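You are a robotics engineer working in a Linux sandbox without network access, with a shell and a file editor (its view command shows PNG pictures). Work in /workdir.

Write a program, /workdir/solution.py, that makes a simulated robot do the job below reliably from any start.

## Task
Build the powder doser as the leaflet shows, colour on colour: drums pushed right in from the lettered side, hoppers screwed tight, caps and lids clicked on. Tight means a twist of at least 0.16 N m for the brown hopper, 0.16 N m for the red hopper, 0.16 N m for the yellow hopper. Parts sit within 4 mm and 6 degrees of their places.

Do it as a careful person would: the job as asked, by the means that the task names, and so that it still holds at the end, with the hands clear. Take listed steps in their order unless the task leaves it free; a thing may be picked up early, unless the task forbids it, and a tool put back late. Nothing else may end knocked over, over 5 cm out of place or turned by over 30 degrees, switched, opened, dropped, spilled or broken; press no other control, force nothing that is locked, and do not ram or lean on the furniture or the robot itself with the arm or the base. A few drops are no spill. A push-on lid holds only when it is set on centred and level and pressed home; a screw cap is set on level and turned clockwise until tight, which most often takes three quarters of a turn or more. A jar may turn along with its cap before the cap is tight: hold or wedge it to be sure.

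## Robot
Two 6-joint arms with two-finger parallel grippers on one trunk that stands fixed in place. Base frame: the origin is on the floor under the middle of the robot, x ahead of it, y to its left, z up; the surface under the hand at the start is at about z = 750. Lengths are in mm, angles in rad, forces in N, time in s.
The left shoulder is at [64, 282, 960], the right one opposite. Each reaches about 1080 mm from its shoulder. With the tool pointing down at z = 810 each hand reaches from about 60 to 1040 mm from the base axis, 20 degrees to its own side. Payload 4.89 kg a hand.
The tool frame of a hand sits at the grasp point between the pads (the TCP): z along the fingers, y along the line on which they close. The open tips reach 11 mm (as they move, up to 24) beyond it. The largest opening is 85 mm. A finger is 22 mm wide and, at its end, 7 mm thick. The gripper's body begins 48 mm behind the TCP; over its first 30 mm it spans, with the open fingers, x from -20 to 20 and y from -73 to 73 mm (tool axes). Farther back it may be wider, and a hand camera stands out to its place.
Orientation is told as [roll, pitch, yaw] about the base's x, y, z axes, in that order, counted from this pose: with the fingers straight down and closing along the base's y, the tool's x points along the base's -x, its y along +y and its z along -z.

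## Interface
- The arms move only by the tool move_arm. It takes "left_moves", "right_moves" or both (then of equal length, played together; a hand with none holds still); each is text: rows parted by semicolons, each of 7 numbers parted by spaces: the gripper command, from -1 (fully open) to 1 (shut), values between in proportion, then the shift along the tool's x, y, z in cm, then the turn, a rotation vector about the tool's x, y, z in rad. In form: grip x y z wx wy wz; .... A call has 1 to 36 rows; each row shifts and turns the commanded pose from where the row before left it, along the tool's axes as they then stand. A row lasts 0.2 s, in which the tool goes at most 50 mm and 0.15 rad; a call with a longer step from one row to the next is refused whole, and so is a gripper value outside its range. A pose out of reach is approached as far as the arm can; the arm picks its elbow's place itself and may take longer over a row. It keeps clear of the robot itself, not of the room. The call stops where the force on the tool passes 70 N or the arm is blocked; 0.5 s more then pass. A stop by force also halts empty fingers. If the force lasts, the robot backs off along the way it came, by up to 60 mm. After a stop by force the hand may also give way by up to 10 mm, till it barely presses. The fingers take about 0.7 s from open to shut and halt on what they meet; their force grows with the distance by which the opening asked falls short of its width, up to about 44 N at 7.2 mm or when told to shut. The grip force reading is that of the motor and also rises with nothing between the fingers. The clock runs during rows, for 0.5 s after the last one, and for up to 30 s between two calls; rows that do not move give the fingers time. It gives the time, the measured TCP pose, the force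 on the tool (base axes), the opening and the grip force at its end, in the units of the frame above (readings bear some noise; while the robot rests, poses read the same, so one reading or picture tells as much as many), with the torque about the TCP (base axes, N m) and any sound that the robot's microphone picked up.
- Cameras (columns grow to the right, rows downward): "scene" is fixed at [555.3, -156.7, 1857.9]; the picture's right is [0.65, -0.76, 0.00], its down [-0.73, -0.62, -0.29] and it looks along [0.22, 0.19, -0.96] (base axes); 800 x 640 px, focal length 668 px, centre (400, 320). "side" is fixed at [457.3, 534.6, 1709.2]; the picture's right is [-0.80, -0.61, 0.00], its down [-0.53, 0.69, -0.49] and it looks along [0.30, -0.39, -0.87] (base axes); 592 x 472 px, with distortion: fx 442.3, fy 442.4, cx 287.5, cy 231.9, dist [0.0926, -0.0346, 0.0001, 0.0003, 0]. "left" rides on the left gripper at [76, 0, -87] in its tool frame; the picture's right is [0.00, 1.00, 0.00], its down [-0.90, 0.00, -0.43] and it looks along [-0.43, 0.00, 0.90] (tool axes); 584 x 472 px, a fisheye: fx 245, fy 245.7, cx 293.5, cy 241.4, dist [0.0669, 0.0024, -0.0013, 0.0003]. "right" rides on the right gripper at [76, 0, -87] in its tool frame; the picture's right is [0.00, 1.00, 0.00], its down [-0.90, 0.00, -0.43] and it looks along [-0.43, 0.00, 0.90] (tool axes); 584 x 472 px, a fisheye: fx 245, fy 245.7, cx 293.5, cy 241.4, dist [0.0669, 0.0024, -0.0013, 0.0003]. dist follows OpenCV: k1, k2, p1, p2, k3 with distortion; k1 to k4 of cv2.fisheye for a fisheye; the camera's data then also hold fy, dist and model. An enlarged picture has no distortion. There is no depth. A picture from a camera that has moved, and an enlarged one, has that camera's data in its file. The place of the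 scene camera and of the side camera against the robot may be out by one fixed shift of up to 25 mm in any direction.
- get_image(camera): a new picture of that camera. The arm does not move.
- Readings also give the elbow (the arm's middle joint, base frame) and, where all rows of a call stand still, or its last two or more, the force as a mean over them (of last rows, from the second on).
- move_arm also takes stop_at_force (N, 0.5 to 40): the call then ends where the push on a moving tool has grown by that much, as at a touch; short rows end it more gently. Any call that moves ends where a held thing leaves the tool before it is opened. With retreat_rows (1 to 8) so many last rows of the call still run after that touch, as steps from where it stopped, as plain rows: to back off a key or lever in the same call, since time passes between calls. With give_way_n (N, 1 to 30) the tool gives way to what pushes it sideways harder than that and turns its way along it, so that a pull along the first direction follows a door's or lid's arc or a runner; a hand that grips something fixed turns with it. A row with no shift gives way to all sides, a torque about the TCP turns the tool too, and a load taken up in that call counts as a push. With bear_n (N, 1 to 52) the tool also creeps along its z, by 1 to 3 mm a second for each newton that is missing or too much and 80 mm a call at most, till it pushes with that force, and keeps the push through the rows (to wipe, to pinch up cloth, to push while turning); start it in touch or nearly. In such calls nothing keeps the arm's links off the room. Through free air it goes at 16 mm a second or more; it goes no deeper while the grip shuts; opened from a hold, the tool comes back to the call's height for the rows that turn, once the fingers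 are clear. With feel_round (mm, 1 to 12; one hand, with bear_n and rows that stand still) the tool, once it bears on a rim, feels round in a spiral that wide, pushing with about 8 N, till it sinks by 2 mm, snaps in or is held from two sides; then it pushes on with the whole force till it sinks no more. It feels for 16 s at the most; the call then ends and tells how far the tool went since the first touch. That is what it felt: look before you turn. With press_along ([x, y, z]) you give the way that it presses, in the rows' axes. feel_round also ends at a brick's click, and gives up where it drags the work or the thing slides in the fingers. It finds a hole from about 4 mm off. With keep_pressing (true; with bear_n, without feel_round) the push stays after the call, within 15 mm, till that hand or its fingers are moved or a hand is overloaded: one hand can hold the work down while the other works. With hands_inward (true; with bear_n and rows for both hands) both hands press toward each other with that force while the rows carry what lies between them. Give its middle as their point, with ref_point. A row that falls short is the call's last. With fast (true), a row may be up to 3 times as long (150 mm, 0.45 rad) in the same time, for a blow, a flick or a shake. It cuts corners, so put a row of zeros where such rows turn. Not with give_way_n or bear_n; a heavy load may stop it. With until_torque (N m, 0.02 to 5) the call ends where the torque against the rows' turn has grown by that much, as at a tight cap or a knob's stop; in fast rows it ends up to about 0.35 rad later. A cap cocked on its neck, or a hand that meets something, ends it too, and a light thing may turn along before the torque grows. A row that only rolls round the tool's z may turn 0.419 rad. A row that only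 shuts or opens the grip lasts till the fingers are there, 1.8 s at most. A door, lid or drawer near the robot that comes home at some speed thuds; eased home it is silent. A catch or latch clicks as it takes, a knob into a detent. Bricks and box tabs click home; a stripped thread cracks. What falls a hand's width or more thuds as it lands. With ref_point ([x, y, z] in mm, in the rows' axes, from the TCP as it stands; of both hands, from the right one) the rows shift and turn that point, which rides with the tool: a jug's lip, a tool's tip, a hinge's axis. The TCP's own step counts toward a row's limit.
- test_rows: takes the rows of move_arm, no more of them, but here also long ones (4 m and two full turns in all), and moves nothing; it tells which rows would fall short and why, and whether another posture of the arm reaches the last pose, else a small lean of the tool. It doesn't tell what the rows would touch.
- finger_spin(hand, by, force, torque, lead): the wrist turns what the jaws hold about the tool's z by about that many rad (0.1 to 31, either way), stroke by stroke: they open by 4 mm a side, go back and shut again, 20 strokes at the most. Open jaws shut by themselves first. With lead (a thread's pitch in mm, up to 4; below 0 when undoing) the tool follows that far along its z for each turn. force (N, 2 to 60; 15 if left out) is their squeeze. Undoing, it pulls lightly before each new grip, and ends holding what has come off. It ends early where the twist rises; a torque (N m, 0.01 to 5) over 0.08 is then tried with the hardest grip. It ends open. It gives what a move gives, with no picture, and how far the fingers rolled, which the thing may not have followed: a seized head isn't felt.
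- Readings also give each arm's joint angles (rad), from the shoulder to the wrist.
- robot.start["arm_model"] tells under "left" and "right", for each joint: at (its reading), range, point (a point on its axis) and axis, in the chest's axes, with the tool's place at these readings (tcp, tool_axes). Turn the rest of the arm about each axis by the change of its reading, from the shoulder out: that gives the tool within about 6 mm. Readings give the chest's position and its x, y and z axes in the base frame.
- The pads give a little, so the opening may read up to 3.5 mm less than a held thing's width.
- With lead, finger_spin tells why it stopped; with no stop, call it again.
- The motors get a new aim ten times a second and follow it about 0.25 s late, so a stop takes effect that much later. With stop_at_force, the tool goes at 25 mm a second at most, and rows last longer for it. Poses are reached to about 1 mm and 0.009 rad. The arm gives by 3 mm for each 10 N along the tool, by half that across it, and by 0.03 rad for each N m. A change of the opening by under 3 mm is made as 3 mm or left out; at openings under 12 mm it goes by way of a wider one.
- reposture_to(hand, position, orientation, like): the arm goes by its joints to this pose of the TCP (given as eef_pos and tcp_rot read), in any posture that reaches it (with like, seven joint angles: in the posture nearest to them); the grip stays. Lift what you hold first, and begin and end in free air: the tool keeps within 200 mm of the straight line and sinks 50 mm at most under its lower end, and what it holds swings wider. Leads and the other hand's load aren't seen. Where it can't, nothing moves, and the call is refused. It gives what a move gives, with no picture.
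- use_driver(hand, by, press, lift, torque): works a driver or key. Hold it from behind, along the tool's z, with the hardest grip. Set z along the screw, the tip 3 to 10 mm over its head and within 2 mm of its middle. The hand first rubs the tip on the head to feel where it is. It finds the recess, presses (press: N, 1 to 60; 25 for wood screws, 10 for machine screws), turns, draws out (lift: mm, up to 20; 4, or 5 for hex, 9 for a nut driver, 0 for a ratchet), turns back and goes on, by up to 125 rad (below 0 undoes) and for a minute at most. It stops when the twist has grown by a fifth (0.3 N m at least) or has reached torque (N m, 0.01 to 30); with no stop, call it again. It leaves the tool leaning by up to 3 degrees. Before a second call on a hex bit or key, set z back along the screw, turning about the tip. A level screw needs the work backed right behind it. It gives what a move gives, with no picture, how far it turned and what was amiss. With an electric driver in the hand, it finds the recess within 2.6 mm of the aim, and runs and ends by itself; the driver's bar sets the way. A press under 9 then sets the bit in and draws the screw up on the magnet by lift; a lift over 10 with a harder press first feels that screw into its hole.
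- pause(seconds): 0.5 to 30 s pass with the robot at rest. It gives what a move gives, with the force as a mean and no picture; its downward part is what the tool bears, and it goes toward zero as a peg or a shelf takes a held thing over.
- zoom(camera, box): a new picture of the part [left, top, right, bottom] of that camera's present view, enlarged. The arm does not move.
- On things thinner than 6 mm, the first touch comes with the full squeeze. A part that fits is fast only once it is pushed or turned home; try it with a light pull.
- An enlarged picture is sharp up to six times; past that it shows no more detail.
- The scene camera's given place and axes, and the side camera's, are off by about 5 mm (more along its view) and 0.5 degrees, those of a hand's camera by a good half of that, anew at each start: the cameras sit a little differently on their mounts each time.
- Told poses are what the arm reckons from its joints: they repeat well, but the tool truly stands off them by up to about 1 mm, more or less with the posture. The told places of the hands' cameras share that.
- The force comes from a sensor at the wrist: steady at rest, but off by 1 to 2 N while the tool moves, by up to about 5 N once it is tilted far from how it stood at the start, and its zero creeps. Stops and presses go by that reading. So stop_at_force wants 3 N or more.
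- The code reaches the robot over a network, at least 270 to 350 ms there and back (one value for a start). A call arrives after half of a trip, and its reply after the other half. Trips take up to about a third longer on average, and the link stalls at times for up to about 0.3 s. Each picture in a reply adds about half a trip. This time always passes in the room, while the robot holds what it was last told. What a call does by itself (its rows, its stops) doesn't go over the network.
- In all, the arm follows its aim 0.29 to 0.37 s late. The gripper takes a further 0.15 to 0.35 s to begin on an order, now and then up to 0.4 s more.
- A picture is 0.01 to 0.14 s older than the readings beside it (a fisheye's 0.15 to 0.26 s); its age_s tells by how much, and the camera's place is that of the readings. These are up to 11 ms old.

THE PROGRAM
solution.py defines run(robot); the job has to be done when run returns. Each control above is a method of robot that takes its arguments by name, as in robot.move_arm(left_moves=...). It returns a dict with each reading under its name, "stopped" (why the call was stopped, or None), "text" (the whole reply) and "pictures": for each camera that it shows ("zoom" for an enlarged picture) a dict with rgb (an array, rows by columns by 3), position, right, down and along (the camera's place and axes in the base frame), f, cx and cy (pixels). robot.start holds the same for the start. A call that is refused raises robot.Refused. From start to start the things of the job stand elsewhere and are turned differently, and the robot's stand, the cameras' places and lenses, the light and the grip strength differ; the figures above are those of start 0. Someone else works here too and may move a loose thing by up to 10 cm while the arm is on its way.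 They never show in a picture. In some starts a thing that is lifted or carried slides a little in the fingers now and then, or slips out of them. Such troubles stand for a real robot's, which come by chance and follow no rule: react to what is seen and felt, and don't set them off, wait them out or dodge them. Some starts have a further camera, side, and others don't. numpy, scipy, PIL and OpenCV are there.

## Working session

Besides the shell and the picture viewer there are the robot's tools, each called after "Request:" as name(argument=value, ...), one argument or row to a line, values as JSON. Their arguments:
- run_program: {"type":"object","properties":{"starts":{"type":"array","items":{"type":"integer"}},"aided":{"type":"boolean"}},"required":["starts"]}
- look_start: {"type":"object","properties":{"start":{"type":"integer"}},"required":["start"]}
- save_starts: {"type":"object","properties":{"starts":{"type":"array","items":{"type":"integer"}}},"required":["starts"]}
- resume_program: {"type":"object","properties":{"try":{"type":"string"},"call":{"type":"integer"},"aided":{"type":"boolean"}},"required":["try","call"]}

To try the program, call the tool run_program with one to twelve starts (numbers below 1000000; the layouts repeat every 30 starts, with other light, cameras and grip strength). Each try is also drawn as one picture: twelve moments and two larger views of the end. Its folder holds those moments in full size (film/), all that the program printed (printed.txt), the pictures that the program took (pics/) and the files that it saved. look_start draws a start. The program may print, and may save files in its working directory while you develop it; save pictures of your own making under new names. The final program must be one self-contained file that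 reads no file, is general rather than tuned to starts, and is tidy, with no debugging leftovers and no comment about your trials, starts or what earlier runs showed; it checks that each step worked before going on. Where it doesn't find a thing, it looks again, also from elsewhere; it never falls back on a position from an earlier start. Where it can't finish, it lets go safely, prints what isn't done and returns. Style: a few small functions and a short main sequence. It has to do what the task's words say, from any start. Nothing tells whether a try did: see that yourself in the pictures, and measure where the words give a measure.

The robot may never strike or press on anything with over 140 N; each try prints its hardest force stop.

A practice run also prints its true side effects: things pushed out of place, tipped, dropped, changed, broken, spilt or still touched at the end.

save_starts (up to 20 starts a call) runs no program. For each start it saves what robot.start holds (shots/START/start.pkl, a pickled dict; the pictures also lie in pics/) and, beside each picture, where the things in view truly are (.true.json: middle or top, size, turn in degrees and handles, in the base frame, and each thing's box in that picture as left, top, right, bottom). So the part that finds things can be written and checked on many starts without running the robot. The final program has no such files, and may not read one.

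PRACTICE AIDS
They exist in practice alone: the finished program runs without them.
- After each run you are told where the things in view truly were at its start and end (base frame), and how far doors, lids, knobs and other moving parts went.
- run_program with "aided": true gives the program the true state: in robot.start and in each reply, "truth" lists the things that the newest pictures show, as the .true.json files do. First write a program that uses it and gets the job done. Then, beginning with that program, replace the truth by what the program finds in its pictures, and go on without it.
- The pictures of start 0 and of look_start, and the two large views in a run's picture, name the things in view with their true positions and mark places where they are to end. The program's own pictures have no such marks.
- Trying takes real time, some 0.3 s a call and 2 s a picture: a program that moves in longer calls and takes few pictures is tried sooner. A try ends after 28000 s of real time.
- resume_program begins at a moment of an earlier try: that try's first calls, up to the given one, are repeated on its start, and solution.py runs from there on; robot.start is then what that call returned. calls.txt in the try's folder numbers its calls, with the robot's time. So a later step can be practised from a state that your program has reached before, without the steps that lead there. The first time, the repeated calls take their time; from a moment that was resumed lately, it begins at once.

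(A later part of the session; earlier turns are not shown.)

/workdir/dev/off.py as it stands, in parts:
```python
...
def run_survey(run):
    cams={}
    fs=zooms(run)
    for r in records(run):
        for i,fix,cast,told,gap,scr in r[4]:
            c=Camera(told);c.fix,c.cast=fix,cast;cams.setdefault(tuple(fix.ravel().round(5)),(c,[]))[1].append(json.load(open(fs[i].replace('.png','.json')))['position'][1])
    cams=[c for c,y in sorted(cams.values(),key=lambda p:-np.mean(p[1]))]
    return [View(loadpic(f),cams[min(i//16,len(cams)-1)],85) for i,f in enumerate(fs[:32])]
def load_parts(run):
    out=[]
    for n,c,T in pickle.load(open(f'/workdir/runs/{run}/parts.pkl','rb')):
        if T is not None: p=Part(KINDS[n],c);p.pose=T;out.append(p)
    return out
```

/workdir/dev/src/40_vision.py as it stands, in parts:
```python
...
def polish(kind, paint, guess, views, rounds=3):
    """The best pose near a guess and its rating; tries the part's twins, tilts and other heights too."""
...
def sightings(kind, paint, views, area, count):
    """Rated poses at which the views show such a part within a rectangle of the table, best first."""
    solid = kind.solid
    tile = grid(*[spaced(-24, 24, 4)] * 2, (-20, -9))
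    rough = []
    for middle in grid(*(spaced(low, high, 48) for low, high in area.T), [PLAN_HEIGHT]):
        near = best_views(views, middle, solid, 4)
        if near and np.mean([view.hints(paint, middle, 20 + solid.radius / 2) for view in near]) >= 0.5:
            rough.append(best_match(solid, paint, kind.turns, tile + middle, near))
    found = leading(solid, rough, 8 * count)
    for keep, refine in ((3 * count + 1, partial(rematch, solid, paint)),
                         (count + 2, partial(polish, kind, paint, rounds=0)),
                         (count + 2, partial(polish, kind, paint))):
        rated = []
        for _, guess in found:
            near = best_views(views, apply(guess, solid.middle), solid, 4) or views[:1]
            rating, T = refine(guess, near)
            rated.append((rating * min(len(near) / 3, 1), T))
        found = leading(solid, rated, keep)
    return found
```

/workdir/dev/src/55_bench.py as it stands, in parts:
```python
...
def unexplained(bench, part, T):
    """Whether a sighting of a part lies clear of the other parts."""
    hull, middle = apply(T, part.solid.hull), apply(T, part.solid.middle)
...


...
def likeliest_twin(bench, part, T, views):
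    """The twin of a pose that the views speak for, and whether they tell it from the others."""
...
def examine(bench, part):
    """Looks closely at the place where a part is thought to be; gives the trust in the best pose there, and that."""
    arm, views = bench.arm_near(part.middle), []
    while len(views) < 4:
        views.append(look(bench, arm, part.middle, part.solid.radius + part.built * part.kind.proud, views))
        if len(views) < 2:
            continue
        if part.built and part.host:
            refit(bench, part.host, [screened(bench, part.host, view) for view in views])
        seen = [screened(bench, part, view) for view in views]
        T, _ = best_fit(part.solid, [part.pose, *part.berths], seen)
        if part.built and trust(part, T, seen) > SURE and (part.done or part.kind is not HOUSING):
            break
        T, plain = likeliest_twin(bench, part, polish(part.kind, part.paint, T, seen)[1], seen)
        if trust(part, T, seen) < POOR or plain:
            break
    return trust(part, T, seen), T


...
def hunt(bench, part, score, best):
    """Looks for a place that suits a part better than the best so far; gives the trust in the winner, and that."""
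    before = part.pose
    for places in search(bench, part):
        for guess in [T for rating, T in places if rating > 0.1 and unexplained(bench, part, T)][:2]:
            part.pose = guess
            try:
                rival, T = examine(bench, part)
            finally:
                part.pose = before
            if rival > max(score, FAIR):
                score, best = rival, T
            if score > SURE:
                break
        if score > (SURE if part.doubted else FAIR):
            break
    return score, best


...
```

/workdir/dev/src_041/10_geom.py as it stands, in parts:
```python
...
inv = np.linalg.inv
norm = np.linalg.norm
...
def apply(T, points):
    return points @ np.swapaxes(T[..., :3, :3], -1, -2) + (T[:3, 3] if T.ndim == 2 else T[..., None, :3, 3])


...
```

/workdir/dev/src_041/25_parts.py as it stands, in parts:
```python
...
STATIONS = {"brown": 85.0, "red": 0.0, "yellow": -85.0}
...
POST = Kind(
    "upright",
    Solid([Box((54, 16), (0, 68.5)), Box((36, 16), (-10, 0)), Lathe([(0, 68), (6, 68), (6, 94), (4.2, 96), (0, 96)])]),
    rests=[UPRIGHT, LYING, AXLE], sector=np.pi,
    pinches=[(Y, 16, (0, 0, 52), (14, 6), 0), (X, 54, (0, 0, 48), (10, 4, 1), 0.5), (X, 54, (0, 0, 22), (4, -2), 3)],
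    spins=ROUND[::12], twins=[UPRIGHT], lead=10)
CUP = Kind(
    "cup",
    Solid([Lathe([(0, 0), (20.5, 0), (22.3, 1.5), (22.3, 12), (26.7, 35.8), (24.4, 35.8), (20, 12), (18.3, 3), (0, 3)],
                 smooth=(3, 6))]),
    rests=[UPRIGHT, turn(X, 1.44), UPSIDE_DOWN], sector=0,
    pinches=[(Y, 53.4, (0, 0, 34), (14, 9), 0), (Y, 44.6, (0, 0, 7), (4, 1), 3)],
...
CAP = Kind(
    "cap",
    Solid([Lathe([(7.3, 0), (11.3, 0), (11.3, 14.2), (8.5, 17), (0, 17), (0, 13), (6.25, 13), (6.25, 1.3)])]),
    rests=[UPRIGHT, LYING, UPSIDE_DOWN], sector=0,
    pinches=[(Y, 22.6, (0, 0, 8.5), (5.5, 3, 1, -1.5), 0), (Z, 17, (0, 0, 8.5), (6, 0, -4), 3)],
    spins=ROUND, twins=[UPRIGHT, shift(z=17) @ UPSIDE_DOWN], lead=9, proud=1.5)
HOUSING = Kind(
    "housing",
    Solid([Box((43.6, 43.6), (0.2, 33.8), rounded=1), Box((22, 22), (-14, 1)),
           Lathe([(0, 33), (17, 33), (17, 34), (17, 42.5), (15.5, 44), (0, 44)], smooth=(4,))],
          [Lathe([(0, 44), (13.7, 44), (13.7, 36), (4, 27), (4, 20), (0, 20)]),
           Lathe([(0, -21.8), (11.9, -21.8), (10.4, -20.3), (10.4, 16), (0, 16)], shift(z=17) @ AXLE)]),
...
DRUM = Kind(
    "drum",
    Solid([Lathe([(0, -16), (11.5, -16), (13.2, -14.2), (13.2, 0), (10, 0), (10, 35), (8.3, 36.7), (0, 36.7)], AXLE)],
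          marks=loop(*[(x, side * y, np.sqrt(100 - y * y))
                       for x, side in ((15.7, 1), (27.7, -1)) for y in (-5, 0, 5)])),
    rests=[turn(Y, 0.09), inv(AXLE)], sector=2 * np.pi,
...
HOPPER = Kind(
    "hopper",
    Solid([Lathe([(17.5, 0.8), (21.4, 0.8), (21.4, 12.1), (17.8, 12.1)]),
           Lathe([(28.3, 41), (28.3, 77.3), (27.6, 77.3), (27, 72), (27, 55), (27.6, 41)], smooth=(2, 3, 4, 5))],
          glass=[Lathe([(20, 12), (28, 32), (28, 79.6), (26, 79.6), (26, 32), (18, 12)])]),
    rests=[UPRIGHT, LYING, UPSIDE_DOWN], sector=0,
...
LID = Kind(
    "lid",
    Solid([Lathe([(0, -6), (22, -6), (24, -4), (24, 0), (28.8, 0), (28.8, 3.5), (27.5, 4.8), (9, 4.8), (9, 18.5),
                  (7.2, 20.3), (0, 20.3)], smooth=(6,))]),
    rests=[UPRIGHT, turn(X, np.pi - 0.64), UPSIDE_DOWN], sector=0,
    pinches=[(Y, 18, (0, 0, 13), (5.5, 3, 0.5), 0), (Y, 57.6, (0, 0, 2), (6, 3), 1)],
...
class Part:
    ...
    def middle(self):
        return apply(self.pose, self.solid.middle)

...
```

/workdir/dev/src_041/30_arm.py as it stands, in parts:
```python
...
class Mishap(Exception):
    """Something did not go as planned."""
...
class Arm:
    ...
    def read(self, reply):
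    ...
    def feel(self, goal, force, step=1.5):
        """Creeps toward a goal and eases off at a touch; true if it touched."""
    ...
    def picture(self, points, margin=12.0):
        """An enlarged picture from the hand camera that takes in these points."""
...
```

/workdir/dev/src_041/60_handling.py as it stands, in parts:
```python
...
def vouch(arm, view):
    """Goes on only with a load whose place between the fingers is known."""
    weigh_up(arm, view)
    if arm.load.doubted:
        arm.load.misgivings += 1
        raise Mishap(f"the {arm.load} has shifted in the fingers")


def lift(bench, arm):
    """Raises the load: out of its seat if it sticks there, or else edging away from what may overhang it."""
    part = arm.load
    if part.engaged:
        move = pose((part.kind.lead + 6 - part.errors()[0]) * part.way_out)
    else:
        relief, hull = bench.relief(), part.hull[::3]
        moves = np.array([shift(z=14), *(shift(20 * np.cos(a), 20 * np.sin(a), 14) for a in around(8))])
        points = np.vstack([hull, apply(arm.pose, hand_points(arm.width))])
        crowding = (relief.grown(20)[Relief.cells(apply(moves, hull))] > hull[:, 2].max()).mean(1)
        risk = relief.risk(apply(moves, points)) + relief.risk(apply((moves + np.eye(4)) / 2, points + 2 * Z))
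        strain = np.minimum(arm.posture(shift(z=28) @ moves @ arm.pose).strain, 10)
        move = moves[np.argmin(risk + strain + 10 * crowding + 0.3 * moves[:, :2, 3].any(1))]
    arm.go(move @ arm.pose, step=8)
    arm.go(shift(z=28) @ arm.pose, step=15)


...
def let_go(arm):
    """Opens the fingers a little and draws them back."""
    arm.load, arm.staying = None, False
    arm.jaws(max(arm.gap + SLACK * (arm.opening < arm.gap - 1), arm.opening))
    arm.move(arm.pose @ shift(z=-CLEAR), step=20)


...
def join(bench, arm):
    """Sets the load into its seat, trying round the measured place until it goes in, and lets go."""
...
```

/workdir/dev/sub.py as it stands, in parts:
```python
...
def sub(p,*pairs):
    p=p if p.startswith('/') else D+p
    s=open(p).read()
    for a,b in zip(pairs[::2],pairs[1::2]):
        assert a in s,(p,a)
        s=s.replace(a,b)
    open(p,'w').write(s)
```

View /tmp/m.png

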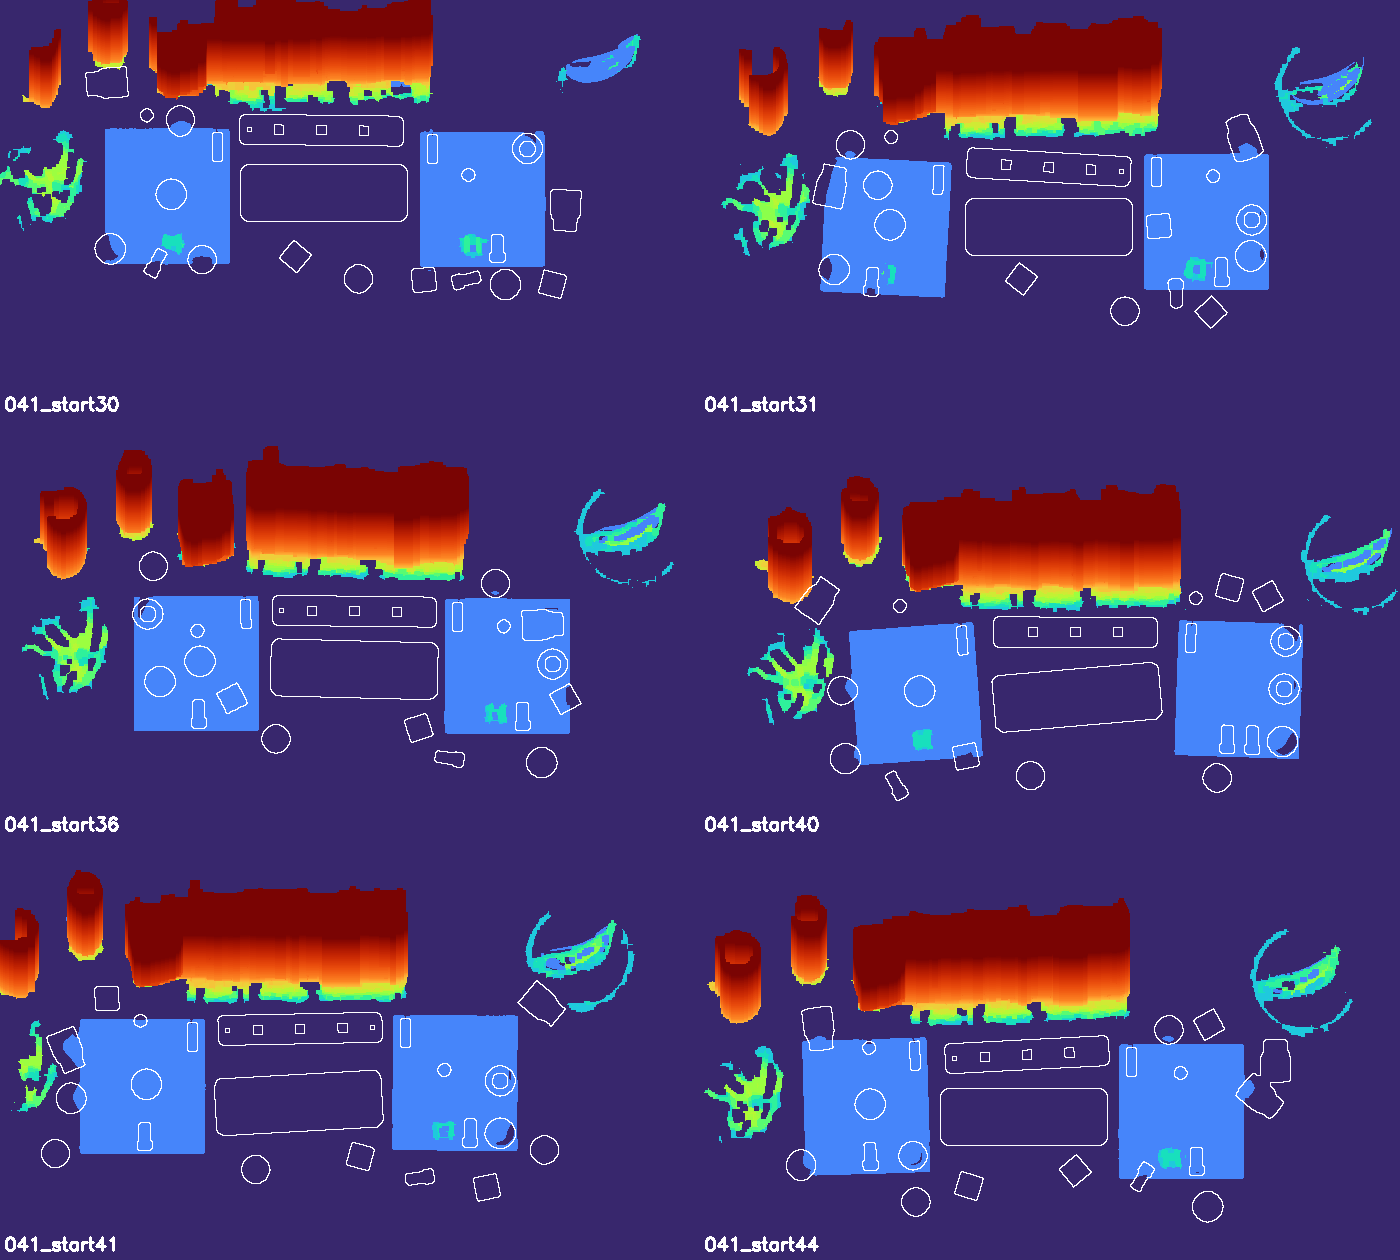

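```bash
cd /workdir; export OMP_NUM_THREADS=1; python - <<'E'
exec(open('/workdir/dev/sub.py').read())
sub('40_vision.py','''                         (count + 2, partial(polish, kind, paint))):''','''                         (count + 2, partial(reconsider, kind, paint))):''')
sub('55_bench.py','''        T, plain = likeliest_twin(bench, part, polish(part.kind, part.paint, T, seen)[1], seen)
''','''        _, T = (polish if part.built else reconsider)(part.kind, part.paint, T, seen)
        T, plain = likeliest_twin(bench, part, T, seen)
''','''unexplained(bench, part, T)][:2]''','''unexplained(bench, part, T)][:3]''')
sub('60_handling.py','''    lift(bench, arm)
    vouch(arm, arm.picture(part.hull))
    return arm
''','''    taken = arm.pose
    lift(bench, arm)
    vouch(arm, arm.picture(part.hull))
    if apply(inv(arm.grip) - inv(grip), part.solid.middle)[2] > 12:
        arm.feel(taken, 4, step=3)
        let_go(arm)
        raise Mishap(f"the {part} was sliding out of the fingers")
    return arm
''')
E
cat > /tmp/s1.py <<'E'
exec(open('/workdir/dev/off.py').read())
for run in sys.argv[1:]:
    sv=run_survey(run);P=load_parts(run);t=time.process_time();print(run)
    area=np.array([(max(420,P[0].middle[0]-345),-660.),(1160,660)])
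    for k,c,n in [(POST,'beech',2),(CUP,'white',3),(DRUM,'white',3),(CAP,'black',2)]+[(k,c,1) for k in (HOUSING,HOPPER,LID) for c in STATIONS]:
        f=sightings(k,c,sv,area,n)
        print('  ',k.name,c,' '.join('%.2f%s'%(x,'*' if any(p.kind is k and norm(p.middle-apply(T,k.solid.middle))<8 for p in P) else '@%d,%d'%tuple(apply(T,k.solid.middle)[:2])) for x,T in f))
    print('   cpu %.0f'%(time.process_time()-t))
E
(python /tmp/s1.py 041_start43 041_start35 > /tmp/o1 &  python /tmp/s1.py 041_start40 041_start39; wait); cat /tmp/o1
```

```text
041_start40
   upright beech 0.57* 0.44* 0.37@823,-170 0.31@823,56
   cup white 0.64* 0.53* 0.51* 0.30@915,-76 0.28@775,-70
   drum white 0.71* 0.69* 0.41* 0.34@972,30 0.30@873,31
   cap black 0.57* 0.41* 0.31@713,-200 0.28@700,-201
   housing brown 0.36* 0.16@873,466 0.13@824,33
   housing red 0.48* 0.20@708,262
   housing yellow 0.52* 0.19@600,-463
   hopper brown 0.27* 0.26* 0.15@572,162
   hopper red 0.28* 0.19@706,259 0.17@887,-437
   hopper yellow 0.46* 0.24@607,-463 0.20@908,-378
   lid brown 0.47* 0.18@578,163 0.17*
   lid red 0.58* 0.24@898,-434
   lid yellow 0.69* 0.24@909,-360 0.19@704,-473
   cpu 79
041_start39
   upright beech 0.55* 0.51* 0.44@873,168 0.43@873,185
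   cup white 0.59* 0.57* 0.55* 0.33@946,5 0.32@972,227
   drum white 0.68* 0.65* 0.60* 0.36@926,-147 0.30@926,-39
   cap black 0.55* 0.52* 0.33@738,193
   housing brown 0.43* 0.27@652,463 0.18@820,461
   housing red 0.41* 0.22@756,358 0.11@939,-85
   housing yellow 0.45* 0.21@734,-359 0.20@563,-361
   hopper brown 0.40* 0.20@653,464
   hopper red 0.29* 0.19@759,355 0.17@646,-3
   hopper yellow 0.45* 0.23@566,-358 0.15@932,-351
   lid brown 0.59* 0.22@745,476
   lid red 0.58* 0.22@650,0
   lid yellow 0.67* 0.24@924,-354 0.19@991,-452
   cpu 86
041_start43
   upright beech 0.54* 0.53* 0.40@859,184 0.34@872,-50
   cup white 0.58* 0.57* 0.56* 0.32@959,-5 0.26@958,206
   drum white 0.70* 0.68* 0.64* 0.35@937,-49 0.33@943,156
   cap black 0.54* 0.40* 0.29@707,-659 0.28@752,199
   housing brown 0.42* 0.19@628,437 0.16@828,453
   housing red 0.51* 0.19@748,373 0.13@959,-94
   housing yellow 0.53* 0.14@765,-345 0.13@952,-147
   hopper brown 0.44* 0.21@630,412 0.20@629,433
   hopper red 0.30* 0.18@745,371
   hopper yellow 0.45* 0.20@563,-310
   lid brown 0.59* 0.22@923,464
   lid red 0.56* 0.24@584,-72
   lid yellow 0.26@767,-346 0.25@565,-310
   cpu 84
041_start35
   upright beech 0.56* 0.47* 0.37@859,160 0.34@867,-75
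   cup white 0.59* 0.55* 0.53* 0.34@955,137 0.31@949,228
   drum white 0.73* 0.65* 0.62* 0.38@942,223 0.36@926,-132
   cap black 0.58* 0.45* 0.30@704,195 0.30@743,-90
   housing brown 0.49* 0.20@850,522 0.18@616,534
   housing red 0.42* 0.21@747,367
   housing yellow 0.45* 0.23@644,-369
   hopper brown 0.39* 0.21@764,479 0.19@759,486
   hopper red 0.27* 0.19@744,365 0.18@952,-253
   hopper yellow 0.45* 0.19@948,-319
   lid brown 0.63* 0.23@766,491
   lid red 0.64* 0.25@945,-253
   lid yellow 0.61* 0.24@944,-337
   cpu 86
```

```bash
cd /workdir; wc -l dev/src/*.py; awk 'length>120 {print FILENAME": "FNR}' dev/src/[1-8]*.py
```

```text
    90 dev/src/10_geom.py
   175 dev/src/20_solids.py
   237 dev/src/25_parts.py
   214 dev/src/30_arm.py
   389 dev/src/40_vision.py
    58 dev/src/45_stereo.py
    78 dev/src/50_map.py
   337 dev/src/55_bench.py
   254 dev/src/60_handling.py
   127 dev/src/65_finish.py
    87 dev/src/70_task.py
    74 dev/src/90_dev.py
  2120 total
```

```bash
cd /workdir; cat dev/src/55_bench.py
```

```text
# ---------------------------------------------------------------- getting about

CLEAR = 50.0  # how far the hand stands off before and after a touch
WORST = 25.0


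class Bench:
    """The table with the kit on it, and the two arms that work there."""

    def __init__(self, robot):
        self.arms = left, right = Arm(robot, "left"), Arm(robot, "right")
        left.other, right.other = right, left
        self.parts, self.refusal = kit(), robot.Refused
        self.plinth, self.bridge = (part for part in self.parts if part.kind in (PLINTH, BRIDGE))
        self.ground, self.bare = np.full(Relief.SHAPE, TABLE, np.float32), np.zeros(Relief.SHAPE, bool)
        self.area = np.array([(420.0, -660.0), (1160.0, 660.0)])  # where on the table parts may lie
        self.origin = None  # where the plinth was first seen
        self.shunned = []  # tool poses at which the hand met something
        self.troubles = 0  # mishaps since the hands were last free
        self.refusals = 0  # times that no safe way was found since a part was last done

    def others(self, *parts):
        return [part for part in self.parts if part.pose is not None and part not in parts]

    def heights(self, *without):
        """The heights of the parts that lie about or are built in."""
        hulls = [part.hull for part in self.others(*without, *(arm.load for arm in self.arms))]
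        return Relief.of(np.vstack([np.zeros(3), *hulls]))

    def relief(self, *without):
        """The heights of everything; while they leave no way, thin streaks are taken for false matches."""
        ground = cv2.morphologyEx(self.ground, cv2.MORPH_OPEN, np.ones((7, 7))) if self.refusals else self.ground
        return Relief(np.maximum(ground, self.heights(*without).heights))

    def arm_near(self, point):
        return self.arms[int(point[1] < 0)]

    def guests(self, part):
        return [guest for guest in self.parts if guest.host is part and guest.built]

    def put(self, part, T):
        """Notes a part's pose; what is built on it goes along."""
        for guest in self.guests(part):
            self.put(guest, T @ inv(part.pose) @ guest.pose)
        part.pose = T

    def easiest(self, cost):
        """The index of the least cost.  Where that stays too high, a tighter way is tried, by touch."""
        if np.min(cost) > WORST * (1 + (self.refusals > 1)):
            self.refusals += 1
            raise Mishap("there is no safe way to get at it")
        return np.unravel_index(np.argmin(cost), np.shape(cost))


def links_depth(posture, relief):
    return relief.depth(posture.links - posture.radii[:, None] * Z, 40)


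def effort(bench, arm, tools, widths, relief, clear=CLEAR):
    """How unwelcome it is to bring the hand to each of these poses and away again (inf: impossible)."""
    efforts, steep = np.full(tools.shape[:-2], np.inf), lean(tools) < 1.15
    tools, widths = tools[steep], np.broadcast_to(widths, steep.shape)[steep]
    postures = arm.posture(np.array([tools, tools @ shift(z=-clear), shift(z=0.8 * clear) @ tools]))
    cost = (postures.strain + np.maximum(links_depth(postures, relief), 0) / 5).max(0)
    cost += lean(tools) ** 2 + (np.maximum(-arm.side * tools[:, 1, 3], 0) / 250) ** 2
    for shunned in bench.shunned:
        cost += 2.0 * (norm((tools - shunned)[:, :3] @ [[60, 0], [0, 0], [0, 60], [1, 1]], axis=(1, 2)) < 40)
    cost[cost > 8] = np.inf
    for width in np.unique(widths):
        points = np.vstack([hand_points(float(width)), hand_points(float(width))[::3] - 30 * Z])
        open_ = np.flatnonzero(np.isfinite(cost) & (widths == width))
        for batch in np.array_split(open_, len(open_) // 150 + 1):
            cost[batch] += relief.risk(apply(tools[batch], points))
    efforts[steep] = cost
    return efforts


def route_cost(arm, route, points, relief):
    way = [arm.between(a, b, spaced(0, 1, 30 / max(stride(a, b), 1))) for a, b in zip(route, route[1:])]
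    weights = np.concatenate([np.full(len(w), stride(a, b) / len(w)) for w, a, b in zip(way, route, route[1:])])
    way = np.vstack(way)
    posture, swept = arm.posture(way), apply(way, points)
    depths = relief.depth(swept, 20) + 20, 10 * (relief.depth(swept, 4) + 3), 5 * links_depth(posture, relief)
    return weights @ (1 + np.minimum(posture.strain, 1000) + np.maximum(depths, 0).sum(0) / 2)


def travel(bench, arm, goal):
    """Takes the hand and its load to a goal, over and round what stands in the way."""
    if not arm.other.staying and stride(arm.other.pose, arm.other.rest) > 30 and goal is not arm.rest:
        travel(bench, arm.other, arm.other.rest)
    relief, points = bench.relief(), hand_points(float(round(max(arm.gap, arm.opening))))[::2]
    if arm.load:
        load = apply(inv(arm.grip), arm.load.solid.hull[::7])
        points = np.vstack([points, load, load + 35 * Z] if arm.load.doubted else [points, load])
    ends = arm.pose, goal
    routes = [[arm.pose, *(shift(min(near - T[0, 3], 0), 0, max(high - T[2, 3], 0)) @ T for T in ends), goal]
              for near, high in product((2000, 860, 740, 600), (0, 900, 950, 1000, 1060, 1130))]
    route = min(routes, key=lambda route: route_cost(arm, route, points, relief))
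    corners = [T for T, after in zip(route[1:], route[2:]) if min(stride(T, after), stride(T, arm.pose)) > 1]
    arm.go(*corners, goal, step=20 if any(part.doubted and part.built for part in bench.parts) else 45)


# ---------------------------------------------------------------- finding the parts

AIMS = np.array([aimed(yaw, *tilt) for yaw in around(12)
                 for tilt in [(0, 0), *product((0.3, 0.6, 0.85), (-1.4, -0.7, 0, 0.7, 1.4))]])
SURE, FAIR, POOR = 0.52, 0.42, 0.33  # degrees of trust
# Stations of the hand (x, y, z, forward lean): over the whole table, and close together before its tall back row.
OVERVIEW = [(x, y, 1050, forward) for row, (x, forward) in enumerate(((560, 0), (690, 0), (800, 0.15), (900, 0.45)))
            for y in (525, 375, 225, 75)[::(-1) ** row]]
SKYLINE = [(x, y - stagger, z, forward) for y in range(525, 100, -100)
           for x, stagger, z, forward in ((830, 0, 1100, 0.4), (900, 50, 1050, 0.45), (800, 50, 1050, 0.3))]


def window(arm, half, up):
    """Two points that span a square window of the hand camera's view."""
    return apply(arm.pose @ arm.camera.mount, 100 * np.array([(half, half - up, 1), (-half, -half - up, 1)]))


def facing(arm, aims, point, distance, ahead):
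    """Tool poses that have a point in the camera's sight; `ahead` moves it toward the fingers' line."""
    mount = arm.camera.mount
    return pose(point) @ aims @ pose(-mount[:3, 3] - distance * unit(mount[:3, 2] + ahead * Z))


def withdraw(bench):
    for arm in bench.arms:
        arm.opening = WIDEST
        travel(bench, arm, arm.rest)
    return True


def tour(bench, stations, offset=0.0):
    """Pictures from these stations, each arm taking its own side of the table."""
    views = []
    withdraw(bench)
    for arm, (x, y, z, forward) in product(bench.arms, stations):
        tilt = np.array([forward, arm.side * max(y - 225, 0) / 1200])
        travel(bench, arm, shift(x - offset, arm.side * (y - offset), z) @ aimed(0, norm(tilt), heading(tilt)))
        views.append(arm.picture(window(arm, 0.58, 0.16), 0))
    return views


def adjust_camera(bench, arm, views):
    """Calibrates an arm's camera on the plinth."""
    plinth = bench.plinth
    views = [v for v in views if v.camera is arm.camera and v.sees(plinth.hull).mean() > 0.3]
    for yaw in (0, 1.4, 0.7, -0.7, -1.4):
        aims = np.array([aimed(yaw, tilt, -0.4 * arm.side) for tilt in np.arange(0.35 * (abs(yaw) == 0.7), 1, 0.1)])
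        tools = facing(arm, aims, plinth.middle + 60 * arm.side * Y, 240, 1)
        tool = tools[np.argmin(np.maximum(arm.posture(tools).strain, 0.6))]
        travel(bench, arm, tool)
        views.append(arm.picture(window(arm, 0.42, 0.2), 0))
    plinth.pose = calibrate(arm.camera, plinth.solid, plinth.pose, views)
    arm.go(shift(z=100) @ arm.pose, arm.rest)


def unexplained(bench, part, T):
    """Whether a sighting of a part lies clear of the other parts."""
    hull, middle = apply(T, part.solid.hull), apply(T, part.solid.middle)
    buried = bench.heights(part).grown(4)[Relief.cells(hull)] > hull[:, 2] - 1
    return buried.mean() < 0.2 and all(norm(other.middle - middle) > 20 for other in bench.others(part))


def survey(bench):
    """Finds all parts, and charts what else stands on the table."""
    for offset in (0, 40):
        views = tour(bench, OVERVIEW, offset)
        for arm in bench.arms:
            arm.camera.balance([view for view in views if view.camera is arm.camera])
        found = sightings(PLINTH, bench.plinth.paint, views, bench.area, 1)
        if found and found[0][0] > 0.2:
            break
    else:
        raise Mishap("the plinth is not to be seen")
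    bench.plinth.pose = found[0][1]
    bench.origin = bench.plinth.middle
    bench.area[0, 0] = max(bench.area[0, 0], bench.origin[0] - 345)
    for arm in bench.arms:
        adjust_camera(bench, arm, views)
    views = [view.behind([]) for view in views]
    for kind in (BRIDGE, POST, CUP, HOUSING, HOPPER, LID, DRUM, CAP):
        for paint in dict.fromkeys(part.paint for part in bench.parts if part.kind is kind):
            alike = sorted((p for p in bench.parts if (p.kind, p.paint) == (kind, paint)), key=lambda p: p.station)
            found = sightings(kind, paint, views, bench.area, len(alike))
            found = [T for _, T in found if unexplained(bench, alike[0], T)]
            for part, T in zip(alike, sorted(found[:len(alike)], key=lambda T: T[1, 3])):
                part.pose = T
    views = [view.behind([]) for view in views]
    bench.ground, bench.bare = chart(views, tour(bench, SKYLINE), bench.others())
    return True


def look(bench, arm, point, radius, earlier):
    """A picture of a ball of space, from a side that the earlier ones have not shown."""
    relief, distance = bench.relief(), 170 + 0.9 * radius
    tools = facing(arm, AIMS, point, distance, 0.3)
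    rays = unit((tools @ arm.camera.mount)[:, :3, 3] - point)
    sight = point + rays[:, None] * np.linspace(min(radius, 60), distance, 20)[:, None]
    cost = effort(bench, arm, tools, WIDEST, relief, 10) + 4 * (angle_between(rays, Z) - 0.55) ** 2
    cost += np.clip(relief.depth(sight, 4) / 10, 0, 3) + 0.1 * abs(arm.posture(tools).roll - arm.posture(arm.pose).roll)
    cost += sum(3 * np.exp(-(angle_between(rays, view.eye - point) / 0.6) ** 2) for view in earlier)
    arm.opening = WIDEST
    travel(bench, arm, tools[bench.easiest(cost)])
    return arm.picture(point + radius * Solid.OUTLOOKS)


def screened(bench, part, view):
    """The view, knowing of the other parts that may hide some of this one."""
    sight = np.linspace(part.middle, view.eye, 12)
    return view.behind([(other.solid, other.pose) for other in bench.others(part)
                        if norm(sight - other.middle, axis=1).min() < other.solid.radius + part.solid.radius])


def refit(bench, part, views):
    """Corrects the pose of a part that has stayed where it was; false if the views do not bear that out."""
    guess = levelled(part.pose, part.solid.middle) if part.home else part.pose
    if part.built and len(support(part.solid, guess, views)) < 70:
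        return True
    swayed = [shift(x) @ guess for x in (-3.5, 3.5) if part.built and part.host]
    resting = springs((0.1, 0.1, 10), (300, 300, 1 + part.built * (part.solid.radius / 40) ** 4))
    T, _ = best_fit(part.solid, [guess, *swayed], views, reaches=(4, 2.5, 1.5, 1, 0.7), stiffness=resting)
    part.doubted = trust(part, T, views) < POOR or stride(T, guess) > 12
    if not part.doubted:
        part.pose = T
    return not part.doubted


def glance(bench, arm, part, spot):
    """Takes a last look at a part round one spot of it, from where the hand stands."""
    hull = part.hull[norm(part.hull - spot, axis=1) < 110]
    if not refit(bench, part, [screened(bench, part, arm.picture(hull))]):
        raise Mishap(f"the {part} is not where it was")


def bore_contrast(T, views):
    """How much a housing's bore, if it were there, stands out from the face round it; nan if that face is unseen."""
    y, z = grid(range(-16, 17, 2), range(-14, 15, 2)).T
    points = apply(T, np.c_[np.full(len(y), -21.8), y, z + 17])
    terms, found = np.c_[np.hypot(y, z) < 10.5, y ** 0, y, z, y * y, z * z, y * z], []
    for view in views:
        seen = view.sees(points)
        if seen.mean() > 0.8 and angle_between(points.mean(0) - view.eye, T[:3, 0]) < 1.45:
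            shades = np.log(view.colours(points).sum(1) + 0.05)
            found.append(np.linalg.lstsq(terms[seen], shades[seen], rcond=None)[0][0])
    return abs(np.mean(found)) if found else np.nan


def likeliest_twin(bench, part, T, views):
    """The twin of a pose that the views speak for, and whether they tell it from the others."""
    if part.kind is not HOUSING:
        rivals = [T @ twin for twin in part.kind.twins if norm(rotvec(twin)) > 0.8]
        merits = [merit(part.solid, part.paint, U, views) for U in [T] + rivals]
        return T, merits[0] > 1.03 * max(merits[1:], default=0)
    twins = sorted((T @ twin for twin in part.kind.twins), key=lambda U: stride(U, part.pose))
    if bench.guests(part):
        return twins[0], True
    contrasts = np.nan_to_num([bore_contrast(U, views) for U in twins], nan=0.09)
    return twins[contrasts.argmax()], contrasts.max() > 0.12 or np.sort(contrasts)[-2] < 0.06


def examine(bench, part):
    """Looks closely at the place where a part is thought to be; gives the trust in the best pose there, and that."""
    arm, views = bench.arm_near(part.middle), []
    while len(views) < 4:
        views.append(look(bench, arm, part.middle, part.solid.radius + part.built * part.kind.proud, views))
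        if len(views) < 2:
            continue
        if part.built and part.host:
            refit(bench, part.host, [screened(bench, part.host, view) for view in views])
        seen = [screened(bench, part, view) for view in views]
        T, _ = best_fit(part.solid, [part.pose, *part.berths], seen)
        if part.built and trust(part, T, seen) > SURE and (part.done or part.kind is not HOUSING):
            break
        _, T = (polish if part.built else reconsider)(part.kind, part.paint, T, seen)
        T, plain = likeliest_twin(bench, part, T, seen)
        if trust(part, T, seen) < POOR or plain:
            break
    return trust(part, T, seen), T


def search(bench, part):
    """Places where a missing part may be: first round where it was, then all over the table."""
    if part.pose is not None:
        point, views = np.r_[part.middle[:2], PLAN_HEIGHT], []
        for _ in range(4):
            views.append(look(bench, bench.arm_near(point), point, 140 + part.solid.radius / 3, views))
        yield sightings(part.kind, part.paint, views, np.clip(point[:2] + [[-145], [145]], *bench.area), 2)
    yield sightings(part.kind, part.paint, tour(bench, OVERVIEW, 40), bench.area, 3)


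def hunt(bench, part, score, best):
    """Looks for a place that suits a part better than the best so far; gives the trust in the winner, and that."""
    before = part.pose
    for places in search(bench, part):
        for guess in [T for rating, T in places if rating > 0.1 and unexplained(bench, part, T)][:3]:
            part.pose = guess
            try:
                rival, T = examine(bench, part)
            finally:
                part.pose = before
            if rival > max(score, FAIR):
                score, best = rival, T
            if score > SURE:
                break
        if score > (SURE if part.doubted else FAIR):
            break
    return score, best


def locate(bench, part):
    """Finds out just where a part is."""
    score, T = (0, None) if part.pose is None else examine(bench, part)
    if score < (FAIR if part.built else SURE):
        score, T = hunt(bench, part, score, T)
    part.doubted = score < POOR
    if part.doubted:
        raise Mishap(f"the {part} is not to be seen")
    if part.host and part.built and not part.at(T).entered:
        if bench.guests(part):
            part.doubted = True
            raise Mishap(f"the {part} has come loose under other parts")
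        part.built = part.done = False
    bench.put(part, T)
    if not (part.built and part.host):
        under = Relief.of(part.hull).grown(8) > 0
        bench.ground[under] = np.minimum(bench.ground[under], max(part.hull[:, 2].min(), TABLE))
    return True


def relocate(bench, part):
    """Finds a part anew, beginning with the plinth and going up through its hosts."""
    if part.host:
        relocate(bench, part.host)
    locate(bench, part)
```

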